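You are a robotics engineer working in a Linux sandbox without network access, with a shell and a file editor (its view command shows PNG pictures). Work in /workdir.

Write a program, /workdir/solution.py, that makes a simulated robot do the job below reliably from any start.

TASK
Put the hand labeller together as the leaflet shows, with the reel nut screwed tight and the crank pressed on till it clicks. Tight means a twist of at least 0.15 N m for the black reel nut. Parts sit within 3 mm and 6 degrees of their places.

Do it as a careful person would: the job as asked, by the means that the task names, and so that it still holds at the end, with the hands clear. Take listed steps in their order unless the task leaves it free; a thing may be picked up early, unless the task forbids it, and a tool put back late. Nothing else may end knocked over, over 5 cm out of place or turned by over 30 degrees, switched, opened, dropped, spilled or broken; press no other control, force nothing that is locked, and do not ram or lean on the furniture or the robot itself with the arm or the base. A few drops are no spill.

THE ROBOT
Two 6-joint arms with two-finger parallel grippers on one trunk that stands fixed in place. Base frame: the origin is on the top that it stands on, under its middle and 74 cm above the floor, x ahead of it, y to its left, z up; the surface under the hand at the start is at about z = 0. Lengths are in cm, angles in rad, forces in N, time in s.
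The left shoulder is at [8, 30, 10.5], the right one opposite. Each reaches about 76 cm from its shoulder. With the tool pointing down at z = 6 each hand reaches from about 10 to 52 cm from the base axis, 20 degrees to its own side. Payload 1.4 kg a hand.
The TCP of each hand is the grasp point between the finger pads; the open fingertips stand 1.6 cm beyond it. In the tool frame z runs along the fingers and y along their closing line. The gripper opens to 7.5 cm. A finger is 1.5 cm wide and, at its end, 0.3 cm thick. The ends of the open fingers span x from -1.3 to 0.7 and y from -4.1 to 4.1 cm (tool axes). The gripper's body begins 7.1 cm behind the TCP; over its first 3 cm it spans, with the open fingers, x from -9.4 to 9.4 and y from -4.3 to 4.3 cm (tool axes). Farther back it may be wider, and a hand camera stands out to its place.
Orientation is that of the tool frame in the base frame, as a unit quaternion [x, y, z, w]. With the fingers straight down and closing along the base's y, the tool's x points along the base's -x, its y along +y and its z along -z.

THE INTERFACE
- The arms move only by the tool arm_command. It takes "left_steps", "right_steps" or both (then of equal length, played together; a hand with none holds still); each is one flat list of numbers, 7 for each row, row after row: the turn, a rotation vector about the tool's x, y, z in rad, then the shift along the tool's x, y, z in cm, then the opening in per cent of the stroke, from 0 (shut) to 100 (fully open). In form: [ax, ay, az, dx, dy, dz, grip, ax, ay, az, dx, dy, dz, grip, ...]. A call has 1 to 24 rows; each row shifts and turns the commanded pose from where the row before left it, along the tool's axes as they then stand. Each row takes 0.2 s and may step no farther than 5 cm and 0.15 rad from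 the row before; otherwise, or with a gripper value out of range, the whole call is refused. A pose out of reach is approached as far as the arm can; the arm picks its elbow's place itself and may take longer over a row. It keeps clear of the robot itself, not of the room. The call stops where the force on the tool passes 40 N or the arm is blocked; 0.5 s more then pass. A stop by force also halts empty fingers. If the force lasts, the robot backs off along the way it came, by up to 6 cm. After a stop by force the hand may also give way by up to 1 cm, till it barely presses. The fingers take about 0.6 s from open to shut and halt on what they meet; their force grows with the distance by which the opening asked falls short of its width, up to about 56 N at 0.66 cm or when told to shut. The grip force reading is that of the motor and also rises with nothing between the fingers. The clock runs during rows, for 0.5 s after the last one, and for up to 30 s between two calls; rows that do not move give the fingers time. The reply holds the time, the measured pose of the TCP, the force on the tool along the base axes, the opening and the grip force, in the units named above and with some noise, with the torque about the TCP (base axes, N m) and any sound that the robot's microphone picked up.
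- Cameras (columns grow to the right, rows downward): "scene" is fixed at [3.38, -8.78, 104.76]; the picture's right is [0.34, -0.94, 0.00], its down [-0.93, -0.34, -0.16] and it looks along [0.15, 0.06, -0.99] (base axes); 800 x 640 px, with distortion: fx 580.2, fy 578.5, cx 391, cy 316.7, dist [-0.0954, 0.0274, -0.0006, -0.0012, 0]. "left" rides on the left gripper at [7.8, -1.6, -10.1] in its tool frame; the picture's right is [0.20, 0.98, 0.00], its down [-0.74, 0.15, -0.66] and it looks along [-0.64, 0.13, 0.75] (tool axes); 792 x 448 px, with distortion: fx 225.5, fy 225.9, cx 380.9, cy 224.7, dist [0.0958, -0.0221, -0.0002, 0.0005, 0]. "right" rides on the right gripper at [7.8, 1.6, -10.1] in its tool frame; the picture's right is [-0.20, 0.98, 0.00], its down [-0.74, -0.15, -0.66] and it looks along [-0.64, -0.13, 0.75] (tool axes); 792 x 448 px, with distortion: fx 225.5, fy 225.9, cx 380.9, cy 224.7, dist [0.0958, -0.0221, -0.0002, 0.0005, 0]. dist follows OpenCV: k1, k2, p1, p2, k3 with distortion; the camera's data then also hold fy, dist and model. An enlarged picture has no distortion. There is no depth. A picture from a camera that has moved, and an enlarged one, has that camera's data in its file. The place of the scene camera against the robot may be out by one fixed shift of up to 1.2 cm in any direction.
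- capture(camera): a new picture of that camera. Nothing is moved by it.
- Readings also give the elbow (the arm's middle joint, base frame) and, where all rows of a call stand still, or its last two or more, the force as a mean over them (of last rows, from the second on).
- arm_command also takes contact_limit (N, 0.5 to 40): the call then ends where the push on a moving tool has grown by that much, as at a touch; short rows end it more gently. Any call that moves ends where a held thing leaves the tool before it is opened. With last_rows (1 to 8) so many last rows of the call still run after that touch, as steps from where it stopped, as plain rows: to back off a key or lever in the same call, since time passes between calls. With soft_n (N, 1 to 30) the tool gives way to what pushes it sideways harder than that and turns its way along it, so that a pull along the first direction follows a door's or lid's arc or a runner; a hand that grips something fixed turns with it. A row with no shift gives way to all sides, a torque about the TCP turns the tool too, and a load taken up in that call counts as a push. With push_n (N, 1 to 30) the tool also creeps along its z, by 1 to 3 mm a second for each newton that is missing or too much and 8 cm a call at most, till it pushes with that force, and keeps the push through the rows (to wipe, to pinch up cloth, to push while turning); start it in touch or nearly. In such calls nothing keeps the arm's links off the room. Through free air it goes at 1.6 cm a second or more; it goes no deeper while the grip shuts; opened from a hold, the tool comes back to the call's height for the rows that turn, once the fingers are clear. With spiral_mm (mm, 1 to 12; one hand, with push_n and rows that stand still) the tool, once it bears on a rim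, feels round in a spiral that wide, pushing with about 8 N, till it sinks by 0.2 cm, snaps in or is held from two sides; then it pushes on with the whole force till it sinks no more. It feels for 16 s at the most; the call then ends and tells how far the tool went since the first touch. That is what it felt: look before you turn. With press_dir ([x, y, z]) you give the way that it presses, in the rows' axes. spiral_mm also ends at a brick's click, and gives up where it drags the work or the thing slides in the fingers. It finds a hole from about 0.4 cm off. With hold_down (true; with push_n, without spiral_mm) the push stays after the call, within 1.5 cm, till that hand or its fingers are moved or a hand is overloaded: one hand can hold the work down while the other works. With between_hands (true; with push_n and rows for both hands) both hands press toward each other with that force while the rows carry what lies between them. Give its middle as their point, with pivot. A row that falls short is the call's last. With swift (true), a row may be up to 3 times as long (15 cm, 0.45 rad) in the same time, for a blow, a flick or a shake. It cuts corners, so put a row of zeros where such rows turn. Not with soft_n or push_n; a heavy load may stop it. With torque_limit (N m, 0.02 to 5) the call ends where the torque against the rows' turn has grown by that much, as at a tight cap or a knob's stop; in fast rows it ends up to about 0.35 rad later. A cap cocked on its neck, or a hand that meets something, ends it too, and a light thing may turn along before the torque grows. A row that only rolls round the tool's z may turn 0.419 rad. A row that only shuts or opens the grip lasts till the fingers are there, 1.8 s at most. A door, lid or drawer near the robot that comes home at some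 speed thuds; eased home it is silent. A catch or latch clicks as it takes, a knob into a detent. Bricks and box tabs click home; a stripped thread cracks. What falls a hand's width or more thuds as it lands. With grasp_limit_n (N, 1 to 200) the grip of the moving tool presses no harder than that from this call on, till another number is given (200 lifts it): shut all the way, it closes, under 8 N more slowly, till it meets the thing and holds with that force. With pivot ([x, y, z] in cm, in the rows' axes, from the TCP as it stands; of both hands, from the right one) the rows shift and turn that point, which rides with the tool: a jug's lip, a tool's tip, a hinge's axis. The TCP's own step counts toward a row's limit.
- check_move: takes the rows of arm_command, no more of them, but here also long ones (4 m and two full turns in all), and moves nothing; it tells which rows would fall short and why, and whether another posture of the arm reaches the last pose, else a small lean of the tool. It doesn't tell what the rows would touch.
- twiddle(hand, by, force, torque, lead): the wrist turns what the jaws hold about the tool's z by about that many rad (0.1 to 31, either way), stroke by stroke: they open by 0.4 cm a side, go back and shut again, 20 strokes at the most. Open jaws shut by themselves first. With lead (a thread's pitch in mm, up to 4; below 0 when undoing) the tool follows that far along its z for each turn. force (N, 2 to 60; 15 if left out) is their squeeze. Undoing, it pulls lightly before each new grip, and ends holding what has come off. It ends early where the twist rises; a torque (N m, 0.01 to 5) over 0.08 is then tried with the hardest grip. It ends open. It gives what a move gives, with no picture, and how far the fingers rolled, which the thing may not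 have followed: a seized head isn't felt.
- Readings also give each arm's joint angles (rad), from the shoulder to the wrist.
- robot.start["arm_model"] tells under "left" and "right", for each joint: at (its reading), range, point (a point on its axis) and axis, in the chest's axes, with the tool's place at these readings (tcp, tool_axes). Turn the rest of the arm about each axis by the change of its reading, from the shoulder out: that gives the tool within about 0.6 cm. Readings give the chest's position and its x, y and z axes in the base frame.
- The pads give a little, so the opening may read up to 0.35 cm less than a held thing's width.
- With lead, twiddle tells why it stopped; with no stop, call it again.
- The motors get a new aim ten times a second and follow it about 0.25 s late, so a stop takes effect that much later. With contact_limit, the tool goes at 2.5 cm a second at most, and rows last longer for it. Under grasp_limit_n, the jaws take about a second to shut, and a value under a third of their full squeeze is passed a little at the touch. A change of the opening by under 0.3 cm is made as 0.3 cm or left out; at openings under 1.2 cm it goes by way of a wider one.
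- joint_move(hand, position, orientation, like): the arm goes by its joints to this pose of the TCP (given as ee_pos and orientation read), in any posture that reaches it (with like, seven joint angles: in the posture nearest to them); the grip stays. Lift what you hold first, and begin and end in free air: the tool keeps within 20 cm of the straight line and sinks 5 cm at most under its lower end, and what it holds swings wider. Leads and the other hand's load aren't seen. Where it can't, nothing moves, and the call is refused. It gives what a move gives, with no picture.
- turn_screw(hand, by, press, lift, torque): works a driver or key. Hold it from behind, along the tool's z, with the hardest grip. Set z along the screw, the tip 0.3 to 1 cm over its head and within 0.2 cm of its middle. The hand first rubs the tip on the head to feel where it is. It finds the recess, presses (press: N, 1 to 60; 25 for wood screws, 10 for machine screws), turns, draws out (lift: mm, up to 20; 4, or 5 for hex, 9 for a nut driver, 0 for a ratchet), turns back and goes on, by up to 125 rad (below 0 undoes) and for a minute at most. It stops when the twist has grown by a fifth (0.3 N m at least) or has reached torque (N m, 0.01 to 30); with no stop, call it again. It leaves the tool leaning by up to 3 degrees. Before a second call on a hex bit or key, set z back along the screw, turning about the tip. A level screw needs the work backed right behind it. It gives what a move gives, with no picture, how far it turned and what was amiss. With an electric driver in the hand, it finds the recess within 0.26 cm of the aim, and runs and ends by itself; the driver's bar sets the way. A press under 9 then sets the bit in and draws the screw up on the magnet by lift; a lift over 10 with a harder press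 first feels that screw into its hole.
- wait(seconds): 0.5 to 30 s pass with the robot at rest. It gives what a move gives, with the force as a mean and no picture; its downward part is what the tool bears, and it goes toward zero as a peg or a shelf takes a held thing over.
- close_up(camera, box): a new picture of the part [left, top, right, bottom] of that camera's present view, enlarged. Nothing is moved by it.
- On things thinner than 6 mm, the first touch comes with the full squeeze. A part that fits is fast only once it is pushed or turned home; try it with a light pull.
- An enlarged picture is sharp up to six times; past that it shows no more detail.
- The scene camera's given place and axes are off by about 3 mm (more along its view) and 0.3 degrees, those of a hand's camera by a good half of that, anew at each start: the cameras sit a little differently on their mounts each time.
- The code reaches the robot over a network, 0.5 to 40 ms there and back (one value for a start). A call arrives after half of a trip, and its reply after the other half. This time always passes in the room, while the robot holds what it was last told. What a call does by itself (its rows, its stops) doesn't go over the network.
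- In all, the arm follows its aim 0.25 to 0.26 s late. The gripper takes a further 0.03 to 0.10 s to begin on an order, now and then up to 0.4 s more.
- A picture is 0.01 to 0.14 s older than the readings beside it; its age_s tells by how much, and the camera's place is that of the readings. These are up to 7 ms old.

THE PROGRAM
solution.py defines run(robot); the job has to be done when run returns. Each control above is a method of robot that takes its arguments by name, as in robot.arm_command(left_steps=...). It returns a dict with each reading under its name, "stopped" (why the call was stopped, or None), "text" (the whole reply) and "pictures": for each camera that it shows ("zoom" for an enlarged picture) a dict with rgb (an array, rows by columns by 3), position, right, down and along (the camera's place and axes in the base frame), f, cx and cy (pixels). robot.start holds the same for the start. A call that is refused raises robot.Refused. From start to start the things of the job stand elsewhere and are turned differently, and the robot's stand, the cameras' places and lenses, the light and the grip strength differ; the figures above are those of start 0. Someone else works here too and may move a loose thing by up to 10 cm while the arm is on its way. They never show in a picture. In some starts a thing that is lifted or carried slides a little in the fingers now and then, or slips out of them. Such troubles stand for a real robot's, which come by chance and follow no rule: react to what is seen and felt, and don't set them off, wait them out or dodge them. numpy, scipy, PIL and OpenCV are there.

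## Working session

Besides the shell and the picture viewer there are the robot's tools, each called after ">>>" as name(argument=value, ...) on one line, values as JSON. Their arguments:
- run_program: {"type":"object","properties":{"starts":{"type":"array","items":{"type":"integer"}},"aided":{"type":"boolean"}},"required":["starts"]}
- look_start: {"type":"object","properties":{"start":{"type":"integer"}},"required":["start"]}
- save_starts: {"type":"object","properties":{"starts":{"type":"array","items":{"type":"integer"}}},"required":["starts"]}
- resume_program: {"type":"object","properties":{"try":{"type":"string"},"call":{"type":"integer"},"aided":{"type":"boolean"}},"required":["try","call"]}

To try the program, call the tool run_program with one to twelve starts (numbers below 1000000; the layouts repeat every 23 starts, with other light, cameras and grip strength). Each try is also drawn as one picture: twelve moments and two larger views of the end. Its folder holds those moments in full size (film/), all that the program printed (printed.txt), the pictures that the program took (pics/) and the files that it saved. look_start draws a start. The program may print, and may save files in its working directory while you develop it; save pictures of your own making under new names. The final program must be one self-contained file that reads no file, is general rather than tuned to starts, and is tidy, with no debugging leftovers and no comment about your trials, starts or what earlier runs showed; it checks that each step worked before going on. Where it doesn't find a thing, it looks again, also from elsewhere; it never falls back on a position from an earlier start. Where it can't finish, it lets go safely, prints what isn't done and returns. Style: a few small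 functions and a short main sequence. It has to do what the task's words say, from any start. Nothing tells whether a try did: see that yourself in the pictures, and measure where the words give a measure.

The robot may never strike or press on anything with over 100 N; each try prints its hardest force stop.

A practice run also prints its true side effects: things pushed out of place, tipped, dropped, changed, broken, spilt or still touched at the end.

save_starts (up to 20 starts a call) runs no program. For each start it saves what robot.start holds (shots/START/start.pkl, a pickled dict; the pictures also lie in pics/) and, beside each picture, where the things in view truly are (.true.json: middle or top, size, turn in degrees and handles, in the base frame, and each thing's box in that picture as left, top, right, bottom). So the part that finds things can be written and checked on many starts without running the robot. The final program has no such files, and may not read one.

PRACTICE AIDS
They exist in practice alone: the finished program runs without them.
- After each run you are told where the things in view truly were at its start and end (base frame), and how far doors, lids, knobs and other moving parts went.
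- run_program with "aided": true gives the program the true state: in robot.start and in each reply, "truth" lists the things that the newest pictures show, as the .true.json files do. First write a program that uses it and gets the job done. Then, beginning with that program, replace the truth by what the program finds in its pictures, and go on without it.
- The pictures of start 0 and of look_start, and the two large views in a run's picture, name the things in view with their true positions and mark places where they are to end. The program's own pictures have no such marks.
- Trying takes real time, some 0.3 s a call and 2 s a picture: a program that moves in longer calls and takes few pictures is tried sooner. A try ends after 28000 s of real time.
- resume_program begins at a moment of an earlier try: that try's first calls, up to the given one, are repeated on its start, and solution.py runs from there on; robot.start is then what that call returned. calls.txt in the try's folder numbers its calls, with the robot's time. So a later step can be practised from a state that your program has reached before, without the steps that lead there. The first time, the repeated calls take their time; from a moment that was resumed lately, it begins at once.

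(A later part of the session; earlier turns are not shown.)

View /workdir/runs/002_start0/pics/001_zoom.png

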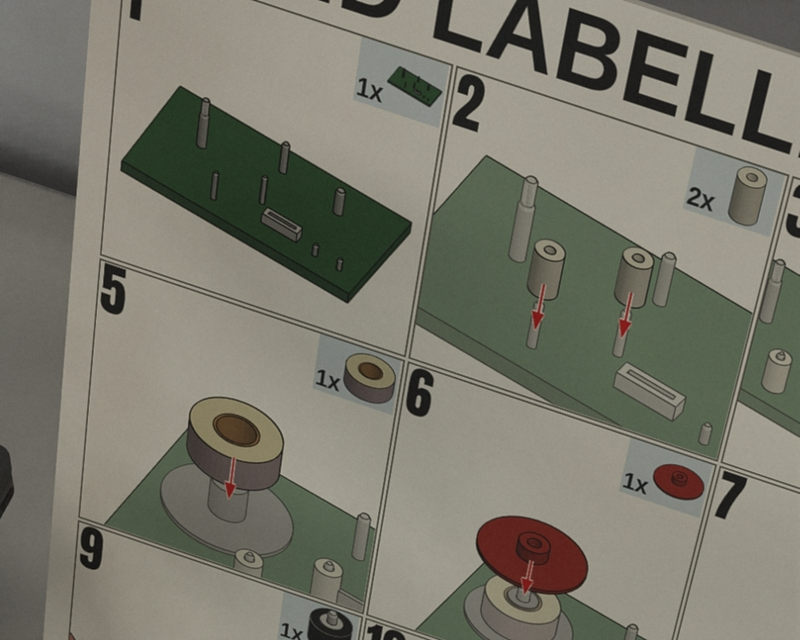

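View /workdir/runs/002_start0/pics/002_zoom.png

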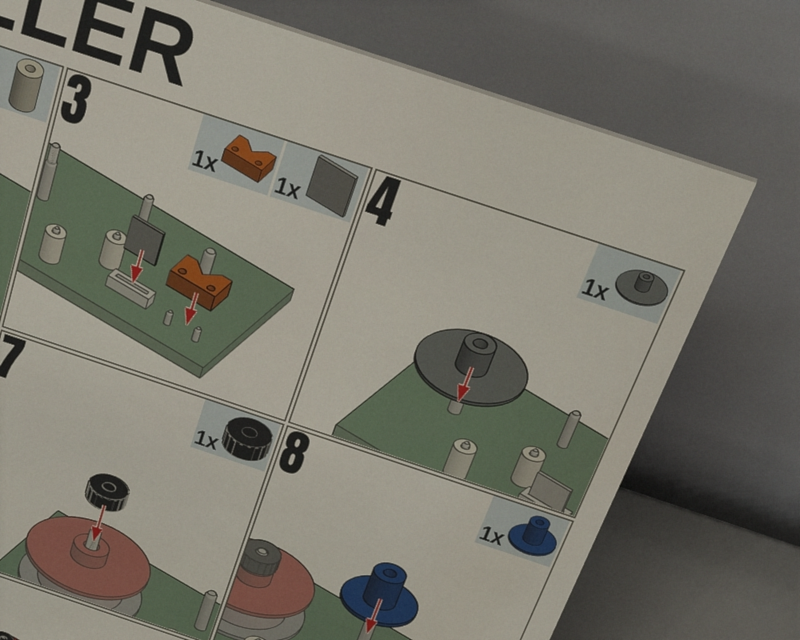

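View /workdir/runs/002_start0/pics/003_zoom.png

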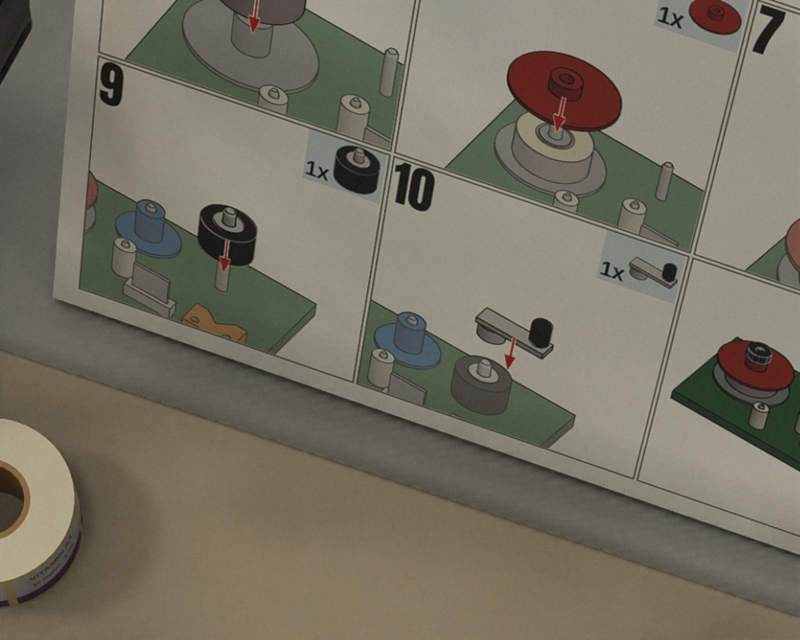

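View /workdir/runs/002_start0/pics/004_zoom.png

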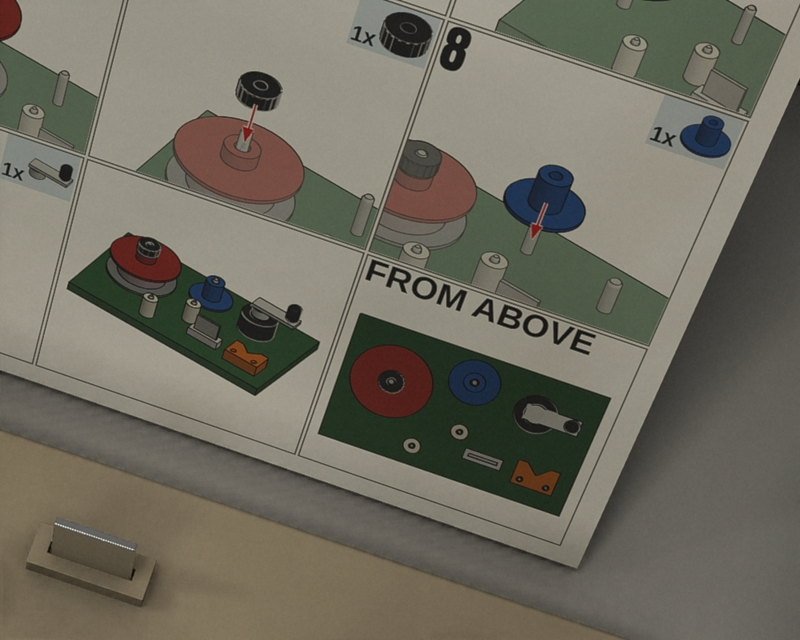

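View /workdir/runs/002_start0/pics/005_zoom.png

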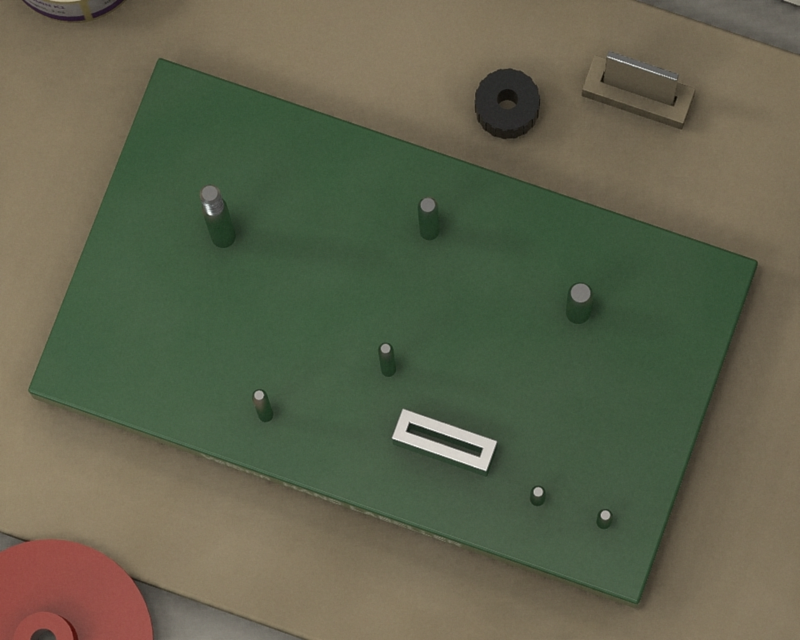

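View /workdir/runs/002_start0/pics/007_zoom.png

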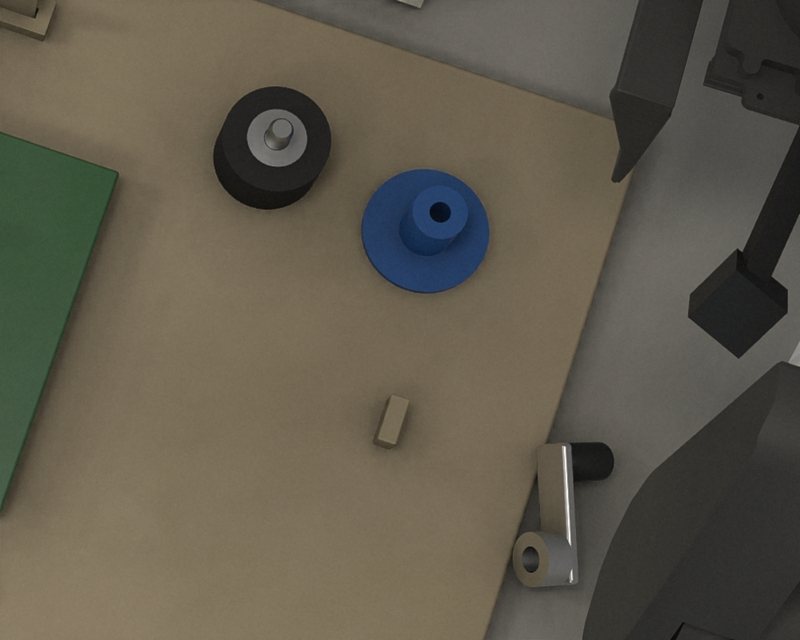

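View /workdir/runs/002_start0/film.png

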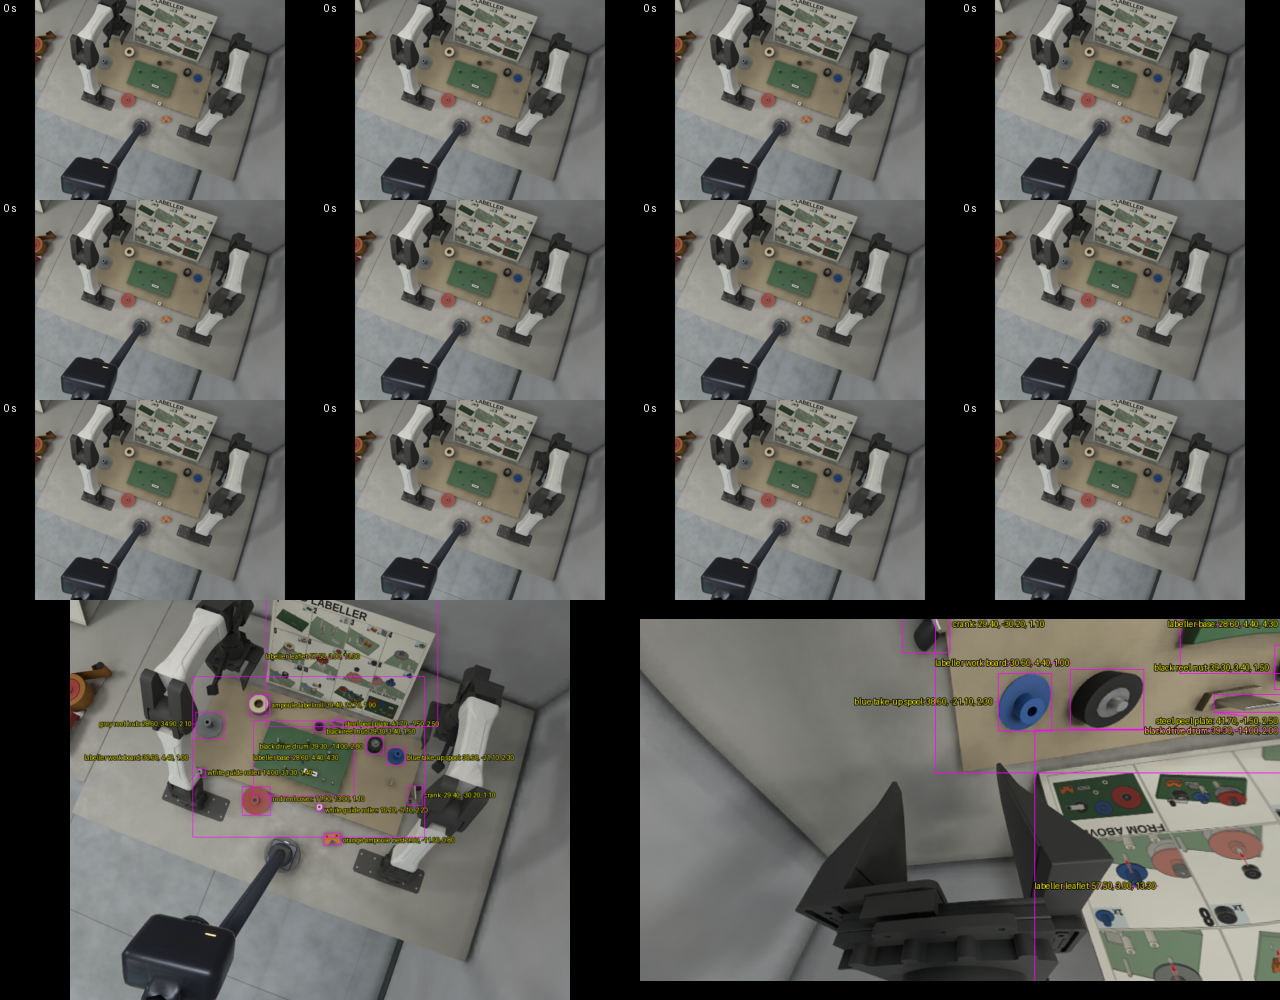

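```bash
cd /workdir; cat > tab.py <<'EOF'
import json,sys,glob
for s in sys.argv[1:]:
    d={}
    for cam in ('scene','left','right'):
        for t in json.load(open(f'shots/{s}/pics/000_{cam}.true.json'))['things']:
            d[(t['name'],tuple(t['centre']))]=t
    c=json.load(open(f'shots/{s}/pics/000_scene.json'))
    print('---',s,c['position'],c['along'],c['f'])
    for t in d.values():
        print(f"{t['name']:22s}",t['centre'],t['size'],t['yaw'],t['tilt'],t['foot_top_z'], {k:v for k,v in t.items() if k not in ('name','centre','size','yaw','tilt','foot_top_z','box')} or '')
EOF
python3 tab.py 1 2 3 4 5 6 7 8 9 10 11
python3 - <<'EOF'
import pickle,numpy as np
from PIL import Image
ims=[pickle.load(open(f'/workdir/shots/{s}/start.pkl','rb'))['pictures']['scene']['rgb'] for s in range(12)]
for k in range(3):
    a=ims[4*k:4*k+4]
    Image.fromarray(np.vstack([np.hstack(a[:2]),np.hstack(a[2:])])).save(f'/workdir/pics/m{k}.png')
EOF
```

```text
--- 1 [-1.73, 10.53, 99.21] [0.2306, -0.181, -0.9561] 592.5
labeller base          [32.8, -8.6, 4.3] [26.0, 15.0, 6.9] -90.0 0 [0.8, 7.7] 
grey reel hub          [41.8, 23.7, 2.1] [8.4, 8.4, 2.6] -118.0 0 [0.8, 3.4] 
ampoule label roll     [34.2, 9.9, 1.9] [5.8, 5.8, 2.2] -90.0 0 [0.8, 3.0] 
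red reel cover         [24.0, 22.3, 1.5] [8.4, 8.4, 1.4] 38.0 0 [0.8, 2.2] 
white guide roller     [21.0, -11.4, 2.2] [1.8, 1.7, 2.8] 112.0 0 [0.8, 3.6] 
white guide roller     [15.3, 6.3, 1.4] [1.8, 1.7, 2.8] 102.0 0 [0.0, 2.8] 
steel peel plate       [45.8, -14.5, 2.5] [3.0, 0.3, 3.4] -90.0 0 [0.8, 4.2] 
blue take-up spool     [30.6, -39.5, 2.3] [5.2, 5.2, 2.9] 58.0 0 [0.8, 3.7] 
black drive drum       [44.4, -22.0, 2.8] [4.4, 4.4, 4.0] 82.0 0 [0.8, 4.8] 
orange ampoule nest    [18.2, -22.1, 1.3] [4.4, 2.9, 1.6] 170.0 12 [0.0, 2.5] 
black reel nut         [47.6, 0.8, 1.5] [2.6, 2.6, 1.3] 7.0 0 [0.8, 2.1] 
crank                  [32.1, -32.6, 1.8] [5.7, 2.2, 4.0] 26.0 94 [0.4, 3.1] 
labeller work board    [34.8, -8.6, 1.0] [66.0, 30.0, 2.0] -90.0 0 [0.0, 2.0] 
labeller leaflet       [62.5, -7.0, 13.3] [42.0, 19.3, 26.5] -90.0 0 [0.0, 26.5] 
red tape gun           [24.9, 68.5, 2.9] [30.7, 12.5, 5.8] 0.0 0 [0.0, 5.8] {'handles': [[15.5, 66.8, 2.9]]}
--- 2 [-0.26, 1.36, 103.48] [0.278, -0.0226, -0.9603] 748.9
labeller base          [33.0, -2.0, 4.3] [26.0, 15.0, 6.9] -90.0 0 [0.8, 7.7] 
grey reel hub          [38.6, 25.9, 2.1] [8.4, 8.4, 2.6] -172.0 0 [0.8, 3.4] 
ampoule label roll     [47.0, -0.8, 1.9] [5.8, 5.8, 2.2] -79.0 0 [0.8, 3.0] 
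red reel cover         [24.4, 20.2, 1.5] [8.4, 8.4, 1.4] -164.0 0 [0.8, 2.2] 
white guide roller     [20.1, 2.5, 2.2] [1.8, 1.7, 2.8] -68.0 0 [0.8, 3.6] 
white guide roller     [11.7, -15.9, 1.4] [1.8, 1.7, 2.8] -165.0 0 [0.0, 2.8] 
steel peel plate       [46.0, -8.0, 2.5] [3.0, 0.3, 3.4] -90.0 0 [0.8, 4.2] 
blue take-up spool     [48.6, -31.6, 2.3] [5.2, 5.2, 2.9] 80.0 0 [0.8, 3.7] 
black drive drum       [48.1, -16.5, 2.8] [4.4, 4.4, 4.0] -91.0 0 [0.8, 4.8] 
orange ampoule nest    [25.7, -23.6, 1.6] [4.4, 2.9, 1.6] 125.0 0 [0.8, 2.4] 
black reel nut         [49.8, 12.5, 1.5] [2.6, 2.6, 1.3] 106.0 0 [0.8, 2.1] 
crank                  [40.5, -31.2, 1.8] [5.7, 2.2, 4.0] -155.0 94 [0.4, 3.1] 
labeller work board    [35.0, -2.0, 1.0] [66.0, 30.0, 2.0] -90.0 0 [0.0, 2.0] 
labeller leaflet       [62.5, -2.0, 13.3] [42.0, 19.3, 26.5] -90.0 0 [0.0, 26.5] 
--- 3 [6.62, 6.64, 105.66] [0.1265, -0.06, -0.9902] 579.9
labeller base          [33.0, -2.0, 4.3] [26.0, 15.0, 6.9] -90.0 0 [0.8, 7.7] 
grey reel hub          [30.9, 28.1, 2.1] [8.4, 8.4, 2.6] 110.0 0 [0.8, 3.4] 
ampoule label roll     [45.8, 8.5, 1.9] [5.8, 5.8, 2.2] -10.0 0 [0.8, 3.0] 
red reel cover         [12.1, 15.1, 0.7] [8.4, 8.4, 1.4] -124.0 0 [0.0, 1.4] 
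white guide roller     [22.0, 6.0, 2.2] [1.8, 1.7, 2.8] -73.0 0 [0.8, 3.6] 
white guide roller     [15.3, -12.3, 1.4] [1.8, 1.7, 2.8] -51.0 0 [0.0, 2.8] 
steel peel plate       [46.0, -8.0, 2.5] [3.0, 0.3, 3.4] -90.0 0 [0.8, 4.2] 
blue take-up spool     [32.4, -20.6, 2.3] [5.2, 5.2, 2.9] -66.0 0 [0.8, 3.7] 
black drive drum       [48.4, -23.6, 2.8] [4.4, 4.4, 4.0] -68.0 0 [0.8, 4.8] 
orange ampoule nest    [9.2, -14.0, 0.8] [4.4, 2.9, 1.6] -17.0 0 [0.0, 1.6] 
black reel nut         [32.5, 17.9, 1.5] [2.6, 2.6, 1.3] -116.0 0 [0.8, 2.1] 
crank                  [31.4, -32.5, 1.8] [5.7, 2.2, 4.0] -102.0 94 [0.4, 3.1] 
labeller work board    [35.0, -2.0, 1.0] [66.0, 30.0, 2.0] -90.0 0 [0.0, 2.0] 
labeller leaflet       [61.9, 3.1, 13.3] [42.0, 19.3, 26.5] -88.0 0 [0.0, 26.5] 
--- 4 [-6.63, 20.88, 135.3] [0.2101, -0.2257, -0.9513] 793.3
labeller base          [32.9, -9.6, 4.3] [26.0, 15.0, 6.9] -90.0 0 [0.8, 7.7] 
grey reel hub          [50.3, 19.9, 2.1] [8.4, 8.4, 2.6] 106.0 11 [-0.2, 4.4] 
ampoule label roll     [34.5, 8.9, 1.9] [5.8, 5.8, 2.2] -90.0 0 [0.8, 3.0] 
red reel cover         [24.3, 20.6, 1.5] [8.4, 8.4, 1.4] 41.0 0 [0.8, 2.2] 
white guide roller     [13.6, -7.4, 1.4] [1.8, 1.7, 2.8] 14.0 0 [0.0, 2.8] 
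white guide roller     [29.8, -37.8, 2.2] [1.8, 1.7, 2.8] 102.0 0 [0.8, 3.6] 
steel peel plate       [45.9, -15.7, 2.5] [3.0, 0.3, 3.4] -90.0 0 [0.8, 4.2] 
blue take-up spool     [44.2, -39.6, 2.3] [5.2, 5.2, 2.9] 92.0 0 [0.8, 3.7] 
black drive drum       [48.2, -25.1, 2.8] [4.4, 4.4, 4.0] -172.0 0 [0.8, 4.8] 
orange ampoule nest    [20.7, -33.8, 1.6] [4.4, 2.9, 1.6] 126.0 0 [0.8, 2.4] 
black reel nut         [49.4, -7.3, 1.5] [2.6, 2.6, 1.3] 51.0 0 [0.8, 2.1] 
crank                  [30.6, -27.0, 1.8] [5.7, 2.2, 4.0] -106.0 94 [0.4, 3.1] 
labeller work board    [34.9, -9.6, 1.0] [66.0, 30.0, 2.0] -90.0 0 [0.0, 2.0] 
labeller leaflet       [62.5, -12.0, 13.3] [42.0, 19.3, 26.5] -90.0 0 [0.0, 26.5] 
red tape gun           [24.9, 63.5, 2.9] [30.7, 12.5, 5.8] 0.0 0 [0.0, 5.8] {'handles': [[15.5, 61.8, 2.9]]}
--- 5 [0.91, -14.95, 101.43] [0.2183, 0.2175, -0.9513] 640.1
labeller base          [33.0, 8.0, 4.3] [26.0, 15.0, 6.9] -90.0 0 [0.8, 7.7] 
grey reel hub          [44.9, 38.4, 2.1] [8.4, 8.4, 2.6] -105.0 0 [0.8, 3.4] 
ampoule label roll     [34.5, 26.5, 1.9] [5.8, 5.8, 2.2] -90.0 0 [0.8, 3.0] 
red reel cover         [21.8, 30.5, 1.5] [8.4, 8.4, 1.4] 27.0 0 [0.8, 2.2] 
white guide roller     [28.4, 41.9, 1.4] [1.8, 1.7, 2.8] 164.0 0 [0.0, 2.8] 
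white guide roller     [8.2, -10.8, 1.4] [1.8, 1.7, 2.8] -139.0 0 [0.0, 2.8] 
steel peel plate       [46.0, 2.0, 2.5] [3.0, 0.3, 3.4] -90.0 0 [0.8, 4.2] 
blue take-up spool     [36.7, -24.1, 2.3] [5.2, 5.2, 2.9] 116.0 0 [0.8, 3.7] 
black drive drum       [46.0, -9.0, 2.8] [4.4, 4.4, 4.0] 158.0 0 [0.8, 4.8] 
orange ampoule nest    [27.3, -20.7, 1.6] [4.4, 2.9, 1.6] 108.0 0 [0.8, 2.4] 
black reel nut         [46.8, 16.0, 1.5] [2.6, 2.6, 1.3] -28.0 0 [0.8, 2.1] 
crank                  [51.0, -19.7, 1.5] [5.7, 2.2, 4.0] 46.0 98 [-0.5, 3.4] 
labeller work board    [35.0, 8.0, 1.0] [66.0, 30.0, 2.0] -90.0 0 [0.0, 2.0] 
labeller leaflet       [61.6, 8.5, 13.3] [42.0, 19.3, 26.5] -89.0 0 [0.0, 26.5] 
--- 6 [-7.71, -18.55, 106.26] [0.3283, 0.1996, -0.9232] 714.8
labeller base          [33.0, 8.0, 4.3] [26.0, 15.0, 6.9] -90.0 0 [0.8, 7.7] 
grey reel hub          [32.9, 40.4, 2.1] [8.4, 8.4, 2.6] -70.0 0 [0.8, 3.4] 
ampoule label roll     [34.5, 26.5, 1.9] [5.8, 5.8, 2.2] -90.0 0 [0.8, 3.0] 
red reel cover         [11.0, 14.7, 0.7] [8.4, 8.4, 1.4] -115.0 0 [0.0, 1.4] 
white guide roller     [16.1, -2.5, 1.4] [1.8, 1.7, 2.8] -172.0 0 [0.0, 2.8] 
white guide roller     [12.5, 1.7, 1.4] [1.8, 1.7, 2.8] 33.0 0 [0.0, 2.8] 
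steel peel plate       [46.0, 2.0, 2.5] [3.0, 0.3, 3.4] -90.0 0 [0.8, 4.2] 
blue take-up spool     [47.5, -25.6, 2.1] [5.2, 5.2, 2.9] -149.0 17 [-0.3, 4.6] 
black drive drum       [37.7, -11.7, 2.8] [4.4, 4.4, 4.0] 42.0 0 [0.8, 4.8] 
orange ampoule nest    [28.2, -24.2, 1.6] [4.4, 2.9, 1.6] 33.0 0 [0.8, 2.4] 
black reel nut         [41.9, 29.0, 1.5] [2.6, 2.6, 1.3] 87.0 0 [0.8, 2.1] 
crank                  [30.8, -10.6, 1.8] [5.7, 2.2, 4.0] -87.0 94 [0.4, 3.1] 
labeller work board    [35.0, 8.0, 1.0] [66.0, 30.0, 2.0] -90.0 0 [0.0, 2.0] 
labeller leaflet       [62.1, 8.2, 13.3] [42.0, 19.3, 26.5] -89.0 0 [0.0, 26.5] 
--- 7 [3.88, 0.53, 104.69] [0.1452, 0.0764, -0.9865] 608.9
labeller base          [28.0, 8.0, 4.3] [26.0, 15.0, 6.9] -90.0 0 [0.8, 7.7] 
grey reel hub          [44.4, 38.3, 2.1] [8.4, 8.4, 2.6] 142.0 0 [0.8, 3.4] 
ampoule label roll     [29.5, 26.5, 1.9] [5.8, 5.8, 2.2] -90.0 0 [0.8, 3.0] 
red reel cover         [20.7, 38.6, 1.5] [8.4, 8.4, 1.4] -166.0 0 [0.8, 2.2] 
white guide roller     [11.3, -0.3, 1.4] [1.8, 1.7, 2.8] -114.0 0 [0.0, 2.8] 
white guide roller     [8.3, -9.4, 1.4] [1.8, 1.7, 2.8] -138.0 0 [0.0, 2.8] 
steel peel plate       [41.0, 2.0, 2.5] [3.0, 0.3, 3.4] -90.0 0 [0.8, 4.2] 
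blue take-up spool     [26.8, -13.0, 2.3] [5.2, 5.2, 2.9] 74.0 0 [0.8, 3.7] 
black drive drum       [39.4, -3.9, 2.8] [4.4, 4.4, 4.0] -96.0 0 [0.8, 4.8] 
orange ampoule nest    [18.0, -15.2, 1.6] [4.4, 2.9, 1.6] -3.0 0 [0.8, 2.4] 
black reel nut         [43.1, 10.2, 1.5] [2.6, 2.6, 1.3] -161.0 0 [0.8, 2.1] 
crank                  [33.6, -18.1, 1.8] [5.7, 2.2, 4.0] 96.0 94 [0.4, 3.1] 
labeller work board    [30.0, 8.0, 1.0] [66.0, 30.0, 2.0] -90.0 0 [0.0, 2.0] 
labeller leaflet       [57.5, 8.0, 13.3] [42.0, 19.3, 26.5] -90.0 0 [0.0, 26.5] 
--- 8 [-5.71, -14.97, 144.62] [0.2186, 0.0313, -0.9753] 793.3
labeller base          [33.0, -12.0, 4.3] [26.0, 15.0, 6.9] -90.0 0 [0.8, 7.7] 
grey reel hub          [41.5, 18.8, 2.1] [8.4, 8.4, 2.6] -147.0 0 [0.8, 3.4] 
ampoule label roll     [47.9, -0.1, 1.9] [5.8, 5.8, 2.2] -159.0 0 [0.8, 3.0] 
red reel cover         [18.9, 17.8, 1.3] [8.4, 8.4, 1.4] 57.0 9 [-0.2, 2.9] 
white guide roller     [23.2, -21.1, 2.2] [1.8, 1.7, 2.8] -75.0 0 [0.8, 3.6] 
white guide roller     [15.2, -15.8, 1.4] [1.8, 1.7, 2.8] 6.0 0 [0.0, 2.8] 
steel peel plate       [46.0, -18.0, 2.5] [3.0, 0.3, 3.4] -90.0 0 [0.8, 4.2] 
blue take-up spool     [46.6, -44.7, 2.3] [5.2, 5.2, 2.9] 144.0 0 [0.8, 3.7] 
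black drive drum       [46.5, -11.6, 2.8] [4.4, 4.4, 4.0] -56.0 0 [0.8, 4.8] 
orange ampoule nest    [21.0, -37.1, 1.6] [4.4, 2.9, 1.6] -132.0 0 [0.8, 2.4] 
black reel nut         [40.5, 6.6, 1.5] [2.6, 2.6, 1.3] 149.0 0 [0.8, 2.1] 
crank                  [32.7, -44.4, 1.7] [5.7, 2.2, 4.0] -178.0 93 [0.5, 2.9] 
labeller work board    [35.0, -12.0, 1.0] [66.0, 30.0, 2.0] -90.0 0 [0.0, 2.0] 
labeller leaflet       [62.5, -12.0, 13.3] [42.0, 19.3, 26.5] -90.0 0 [0.0, 26.5] 
red tape gun           [24.9, 63.5, 2.9] [30.7, 12.5, 5.8] 0.0 0 [0.0, 5.8] {'handles': [[15.5, 61.8, 2.9]]}
--- 9 [0.31, -3.56, 107.24] [0.2105, 0.0064, -0.9776] 682.4
labeller base          [28.0, 13.0, 4.3] [26.0, 15.0, 6.9] -90.0 0 [0.8, 7.7] 
grey reel hub          [40.9, 39.8, 2.1] [8.4, 8.4, 2.6] -90.0 0 [0.8, 3.4] 
ampoule label roll     [42.0, 13.5, 1.9] [5.8, 5.8, 2.2] 173.0 0 [0.8, 3.0] 
red reel cover         [5.1, 15.7, 0.7] [8.4, 8.4, 1.4] -158.0 0 [0.0, 1.4] 
white guide roller     [8.5, 5.8, 1.4] [1.8, 1.7, 2.8] -96.0 0 [0.0, 2.8] 
white guide roller     [13.5, 6.0, 0.9] [1.8, 1.7, 2.8] 90.0 90 [0.0, 1.7] 
steel peel plate       [41.0, 7.0, 2.5] [3.0, 0.3, 3.4] -90.0 0 [0.8, 4.2] 
blue take-up spool     [31.9, -19.2, 2.3] [5.2, 5.2, 2.9] 15.0 0 [0.8, 3.7] 
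black drive drum       [36.6, -4.0, 2.8] [4.4, 4.4, 4.0] 2.0 0 [0.8, 4.8] 
orange ampoule nest    [15.6, -17.7, 1.6] [4.4, 2.9, 1.6] 135.0 0 [0.8, 2.4] 
black reel nut         [35.6, 29.6, 1.5] [2.6, 2.6, 1.3] -135.0 0 [0.8, 2.1] 
crank                  [29.5, -11.8, 2.8] [5.7, 2.2, 4.0] -90.0 0 [0.8, 4.8] 
labeller work board    [30.0, 13.0, 1.0] [66.0, 30.0, 2.0] -90.0 0 [0.0, 2.0] 
labeller leaflet       [57.3, 11.6, 13.3] [42.0, 19.3, 26.5] -91.0 0 [0.0, 26.5] 
--- 10 [2.85, 12.8, 103.21] [0.2236, -0.2175, -0.9501] 642.6
labeller base          [33.1, -10.1, 4.3] [26.0, 15.0, 6.9] -90.0 0 [0.8, 7.7] 
grey reel hub          [38.9, 21.4, 2.1] [8.4, 8.4, 2.6] -27.0 0 [0.8, 3.4] 
ampoule label roll     [39.6, 10.0, 1.9] [5.8, 5.8, 2.2] 50.0 0 [0.8, 3.0] 
red reel cover         [23.4, 13.2, 1.5] [8.4, 8.4, 1.4] -161.0 0 [0.8, 2.2] 
white guide roller     [21.7, -10.6, 2.2] [1.8, 1.7, 2.8] -7.0 0 [0.8, 3.6] 
white guide roller     [12.6, -16.7, 1.4] [1.8, 1.7, 2.8] -79.0 0 [0.0, 2.8] 
steel peel plate       [46.1, -16.2, 2.5] [3.0, 0.3, 3.4] -90.0 0 [0.8, 4.2] 
blue take-up spool     [38.1, -37.3, 2.3] [5.2, 5.2, 2.9] -62.0 0 [0.8, 3.7] 
black drive drum       [44.6, -9.9, 2.8] [4.4, 4.4, 4.0] -70.0 0 [0.8, 4.8] 
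orange ampoule nest    [30.1, -39.6, 1.6] [4.4, 2.9, 1.6] 90.0 0 [0.8, 2.4] 
black reel nut         [43.7, -22.4, 1.5] [2.6, 2.6, 1.3] -32.0 0 [0.8, 2.1] 
crank                  [41.9, -44.0, 1.5] [5.7, 2.2, 4.0] 2.0 115 [-0.4, 3.3] 
labeller work board    [35.1, -10.1, 1.0] [66.0, 30.0, 2.0] -90.0 0 [0.0, 2.0] 
labeller leaflet       [62.3, -13.3, 13.3] [42.0, 19.3, 26.5] -89.0 0 [0.0, 26.5] 
red tape gun           [24.9, 63.5, 2.9] [30.7, 12.5, 5.8] 0.0 0 [0.0, 5.8] {'handles': [[15.5, 61.8, 2.9]]}
--- 11 [3.24, 0.77, 104.83] [0.2296, 0.0024, -0.9733] 742.1
labeller base          [35.4, 3.2, 4.3] [26.0, 15.0, 6.9] 3.0 0 [0.8, 7.7] 
grey reel hub          [48.2, 29.2, 2.1] [8.4, 8.4, 2.6] -161.0 0 [0.8, 3.4] 
ampoule label roll     [34.5, 16.5, 1.9] [5.8, 5.8, 2.2] -90.0 0 [0.8, 3.0] 
red reel cover         [30.4, 28.5, 1.5] [8.4, 8.4, 1.4] 60.0 0 [0.8, 2.2] 
white guide roller     [15.4, -4.7, 1.4] [1.8, 1.7, 2.8] -153.0 0 [0.0, 2.8] 
white guide roller     [20.9, -26.3, 2.2] [1.8, 1.7, 2.8] 39.0 0 [0.8, 3.6] 
steel peel plate       [46.0, -8.0, 2.5] [3.0, 0.3, 3.4] -90.0 0 [0.8, 4.2] 
blue take-up spool     [41.0, -36.2, 2.0] [5.2, 5.2, 2.9] 116.0 13 [-0.2, 4.2] 
black drive drum       [46.9, -21.1, 2.8] [4.4, 4.4, 4.0] -63.0 0 [0.8, 4.8] 
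orange ampoule nest    [22.2, -13.6, 1.6] [4.4, 2.9, 1.6] 175.0 0 [0.8, 2.4] 
black reel nut         [49.7, -10.4, 1.5] [2.6, 2.6, 1.3] 142.0 0 [0.8, 2.1] 
crank                  [33.1, -34.4, 1.7] [5.7, 2.2, 4.0] 118.0 93 [0.5, 2.9] 
labeller work board    [35.0, -2.0, 1.0] [66.0, 30.0, 2.0] -90.0 0 [0.0, 2.0] 
labeller leaflet       [62.5, -2.0, 13.3] [42.0, 19.3, 26.5] -90.0 0 [0.0, 26.5] 
```

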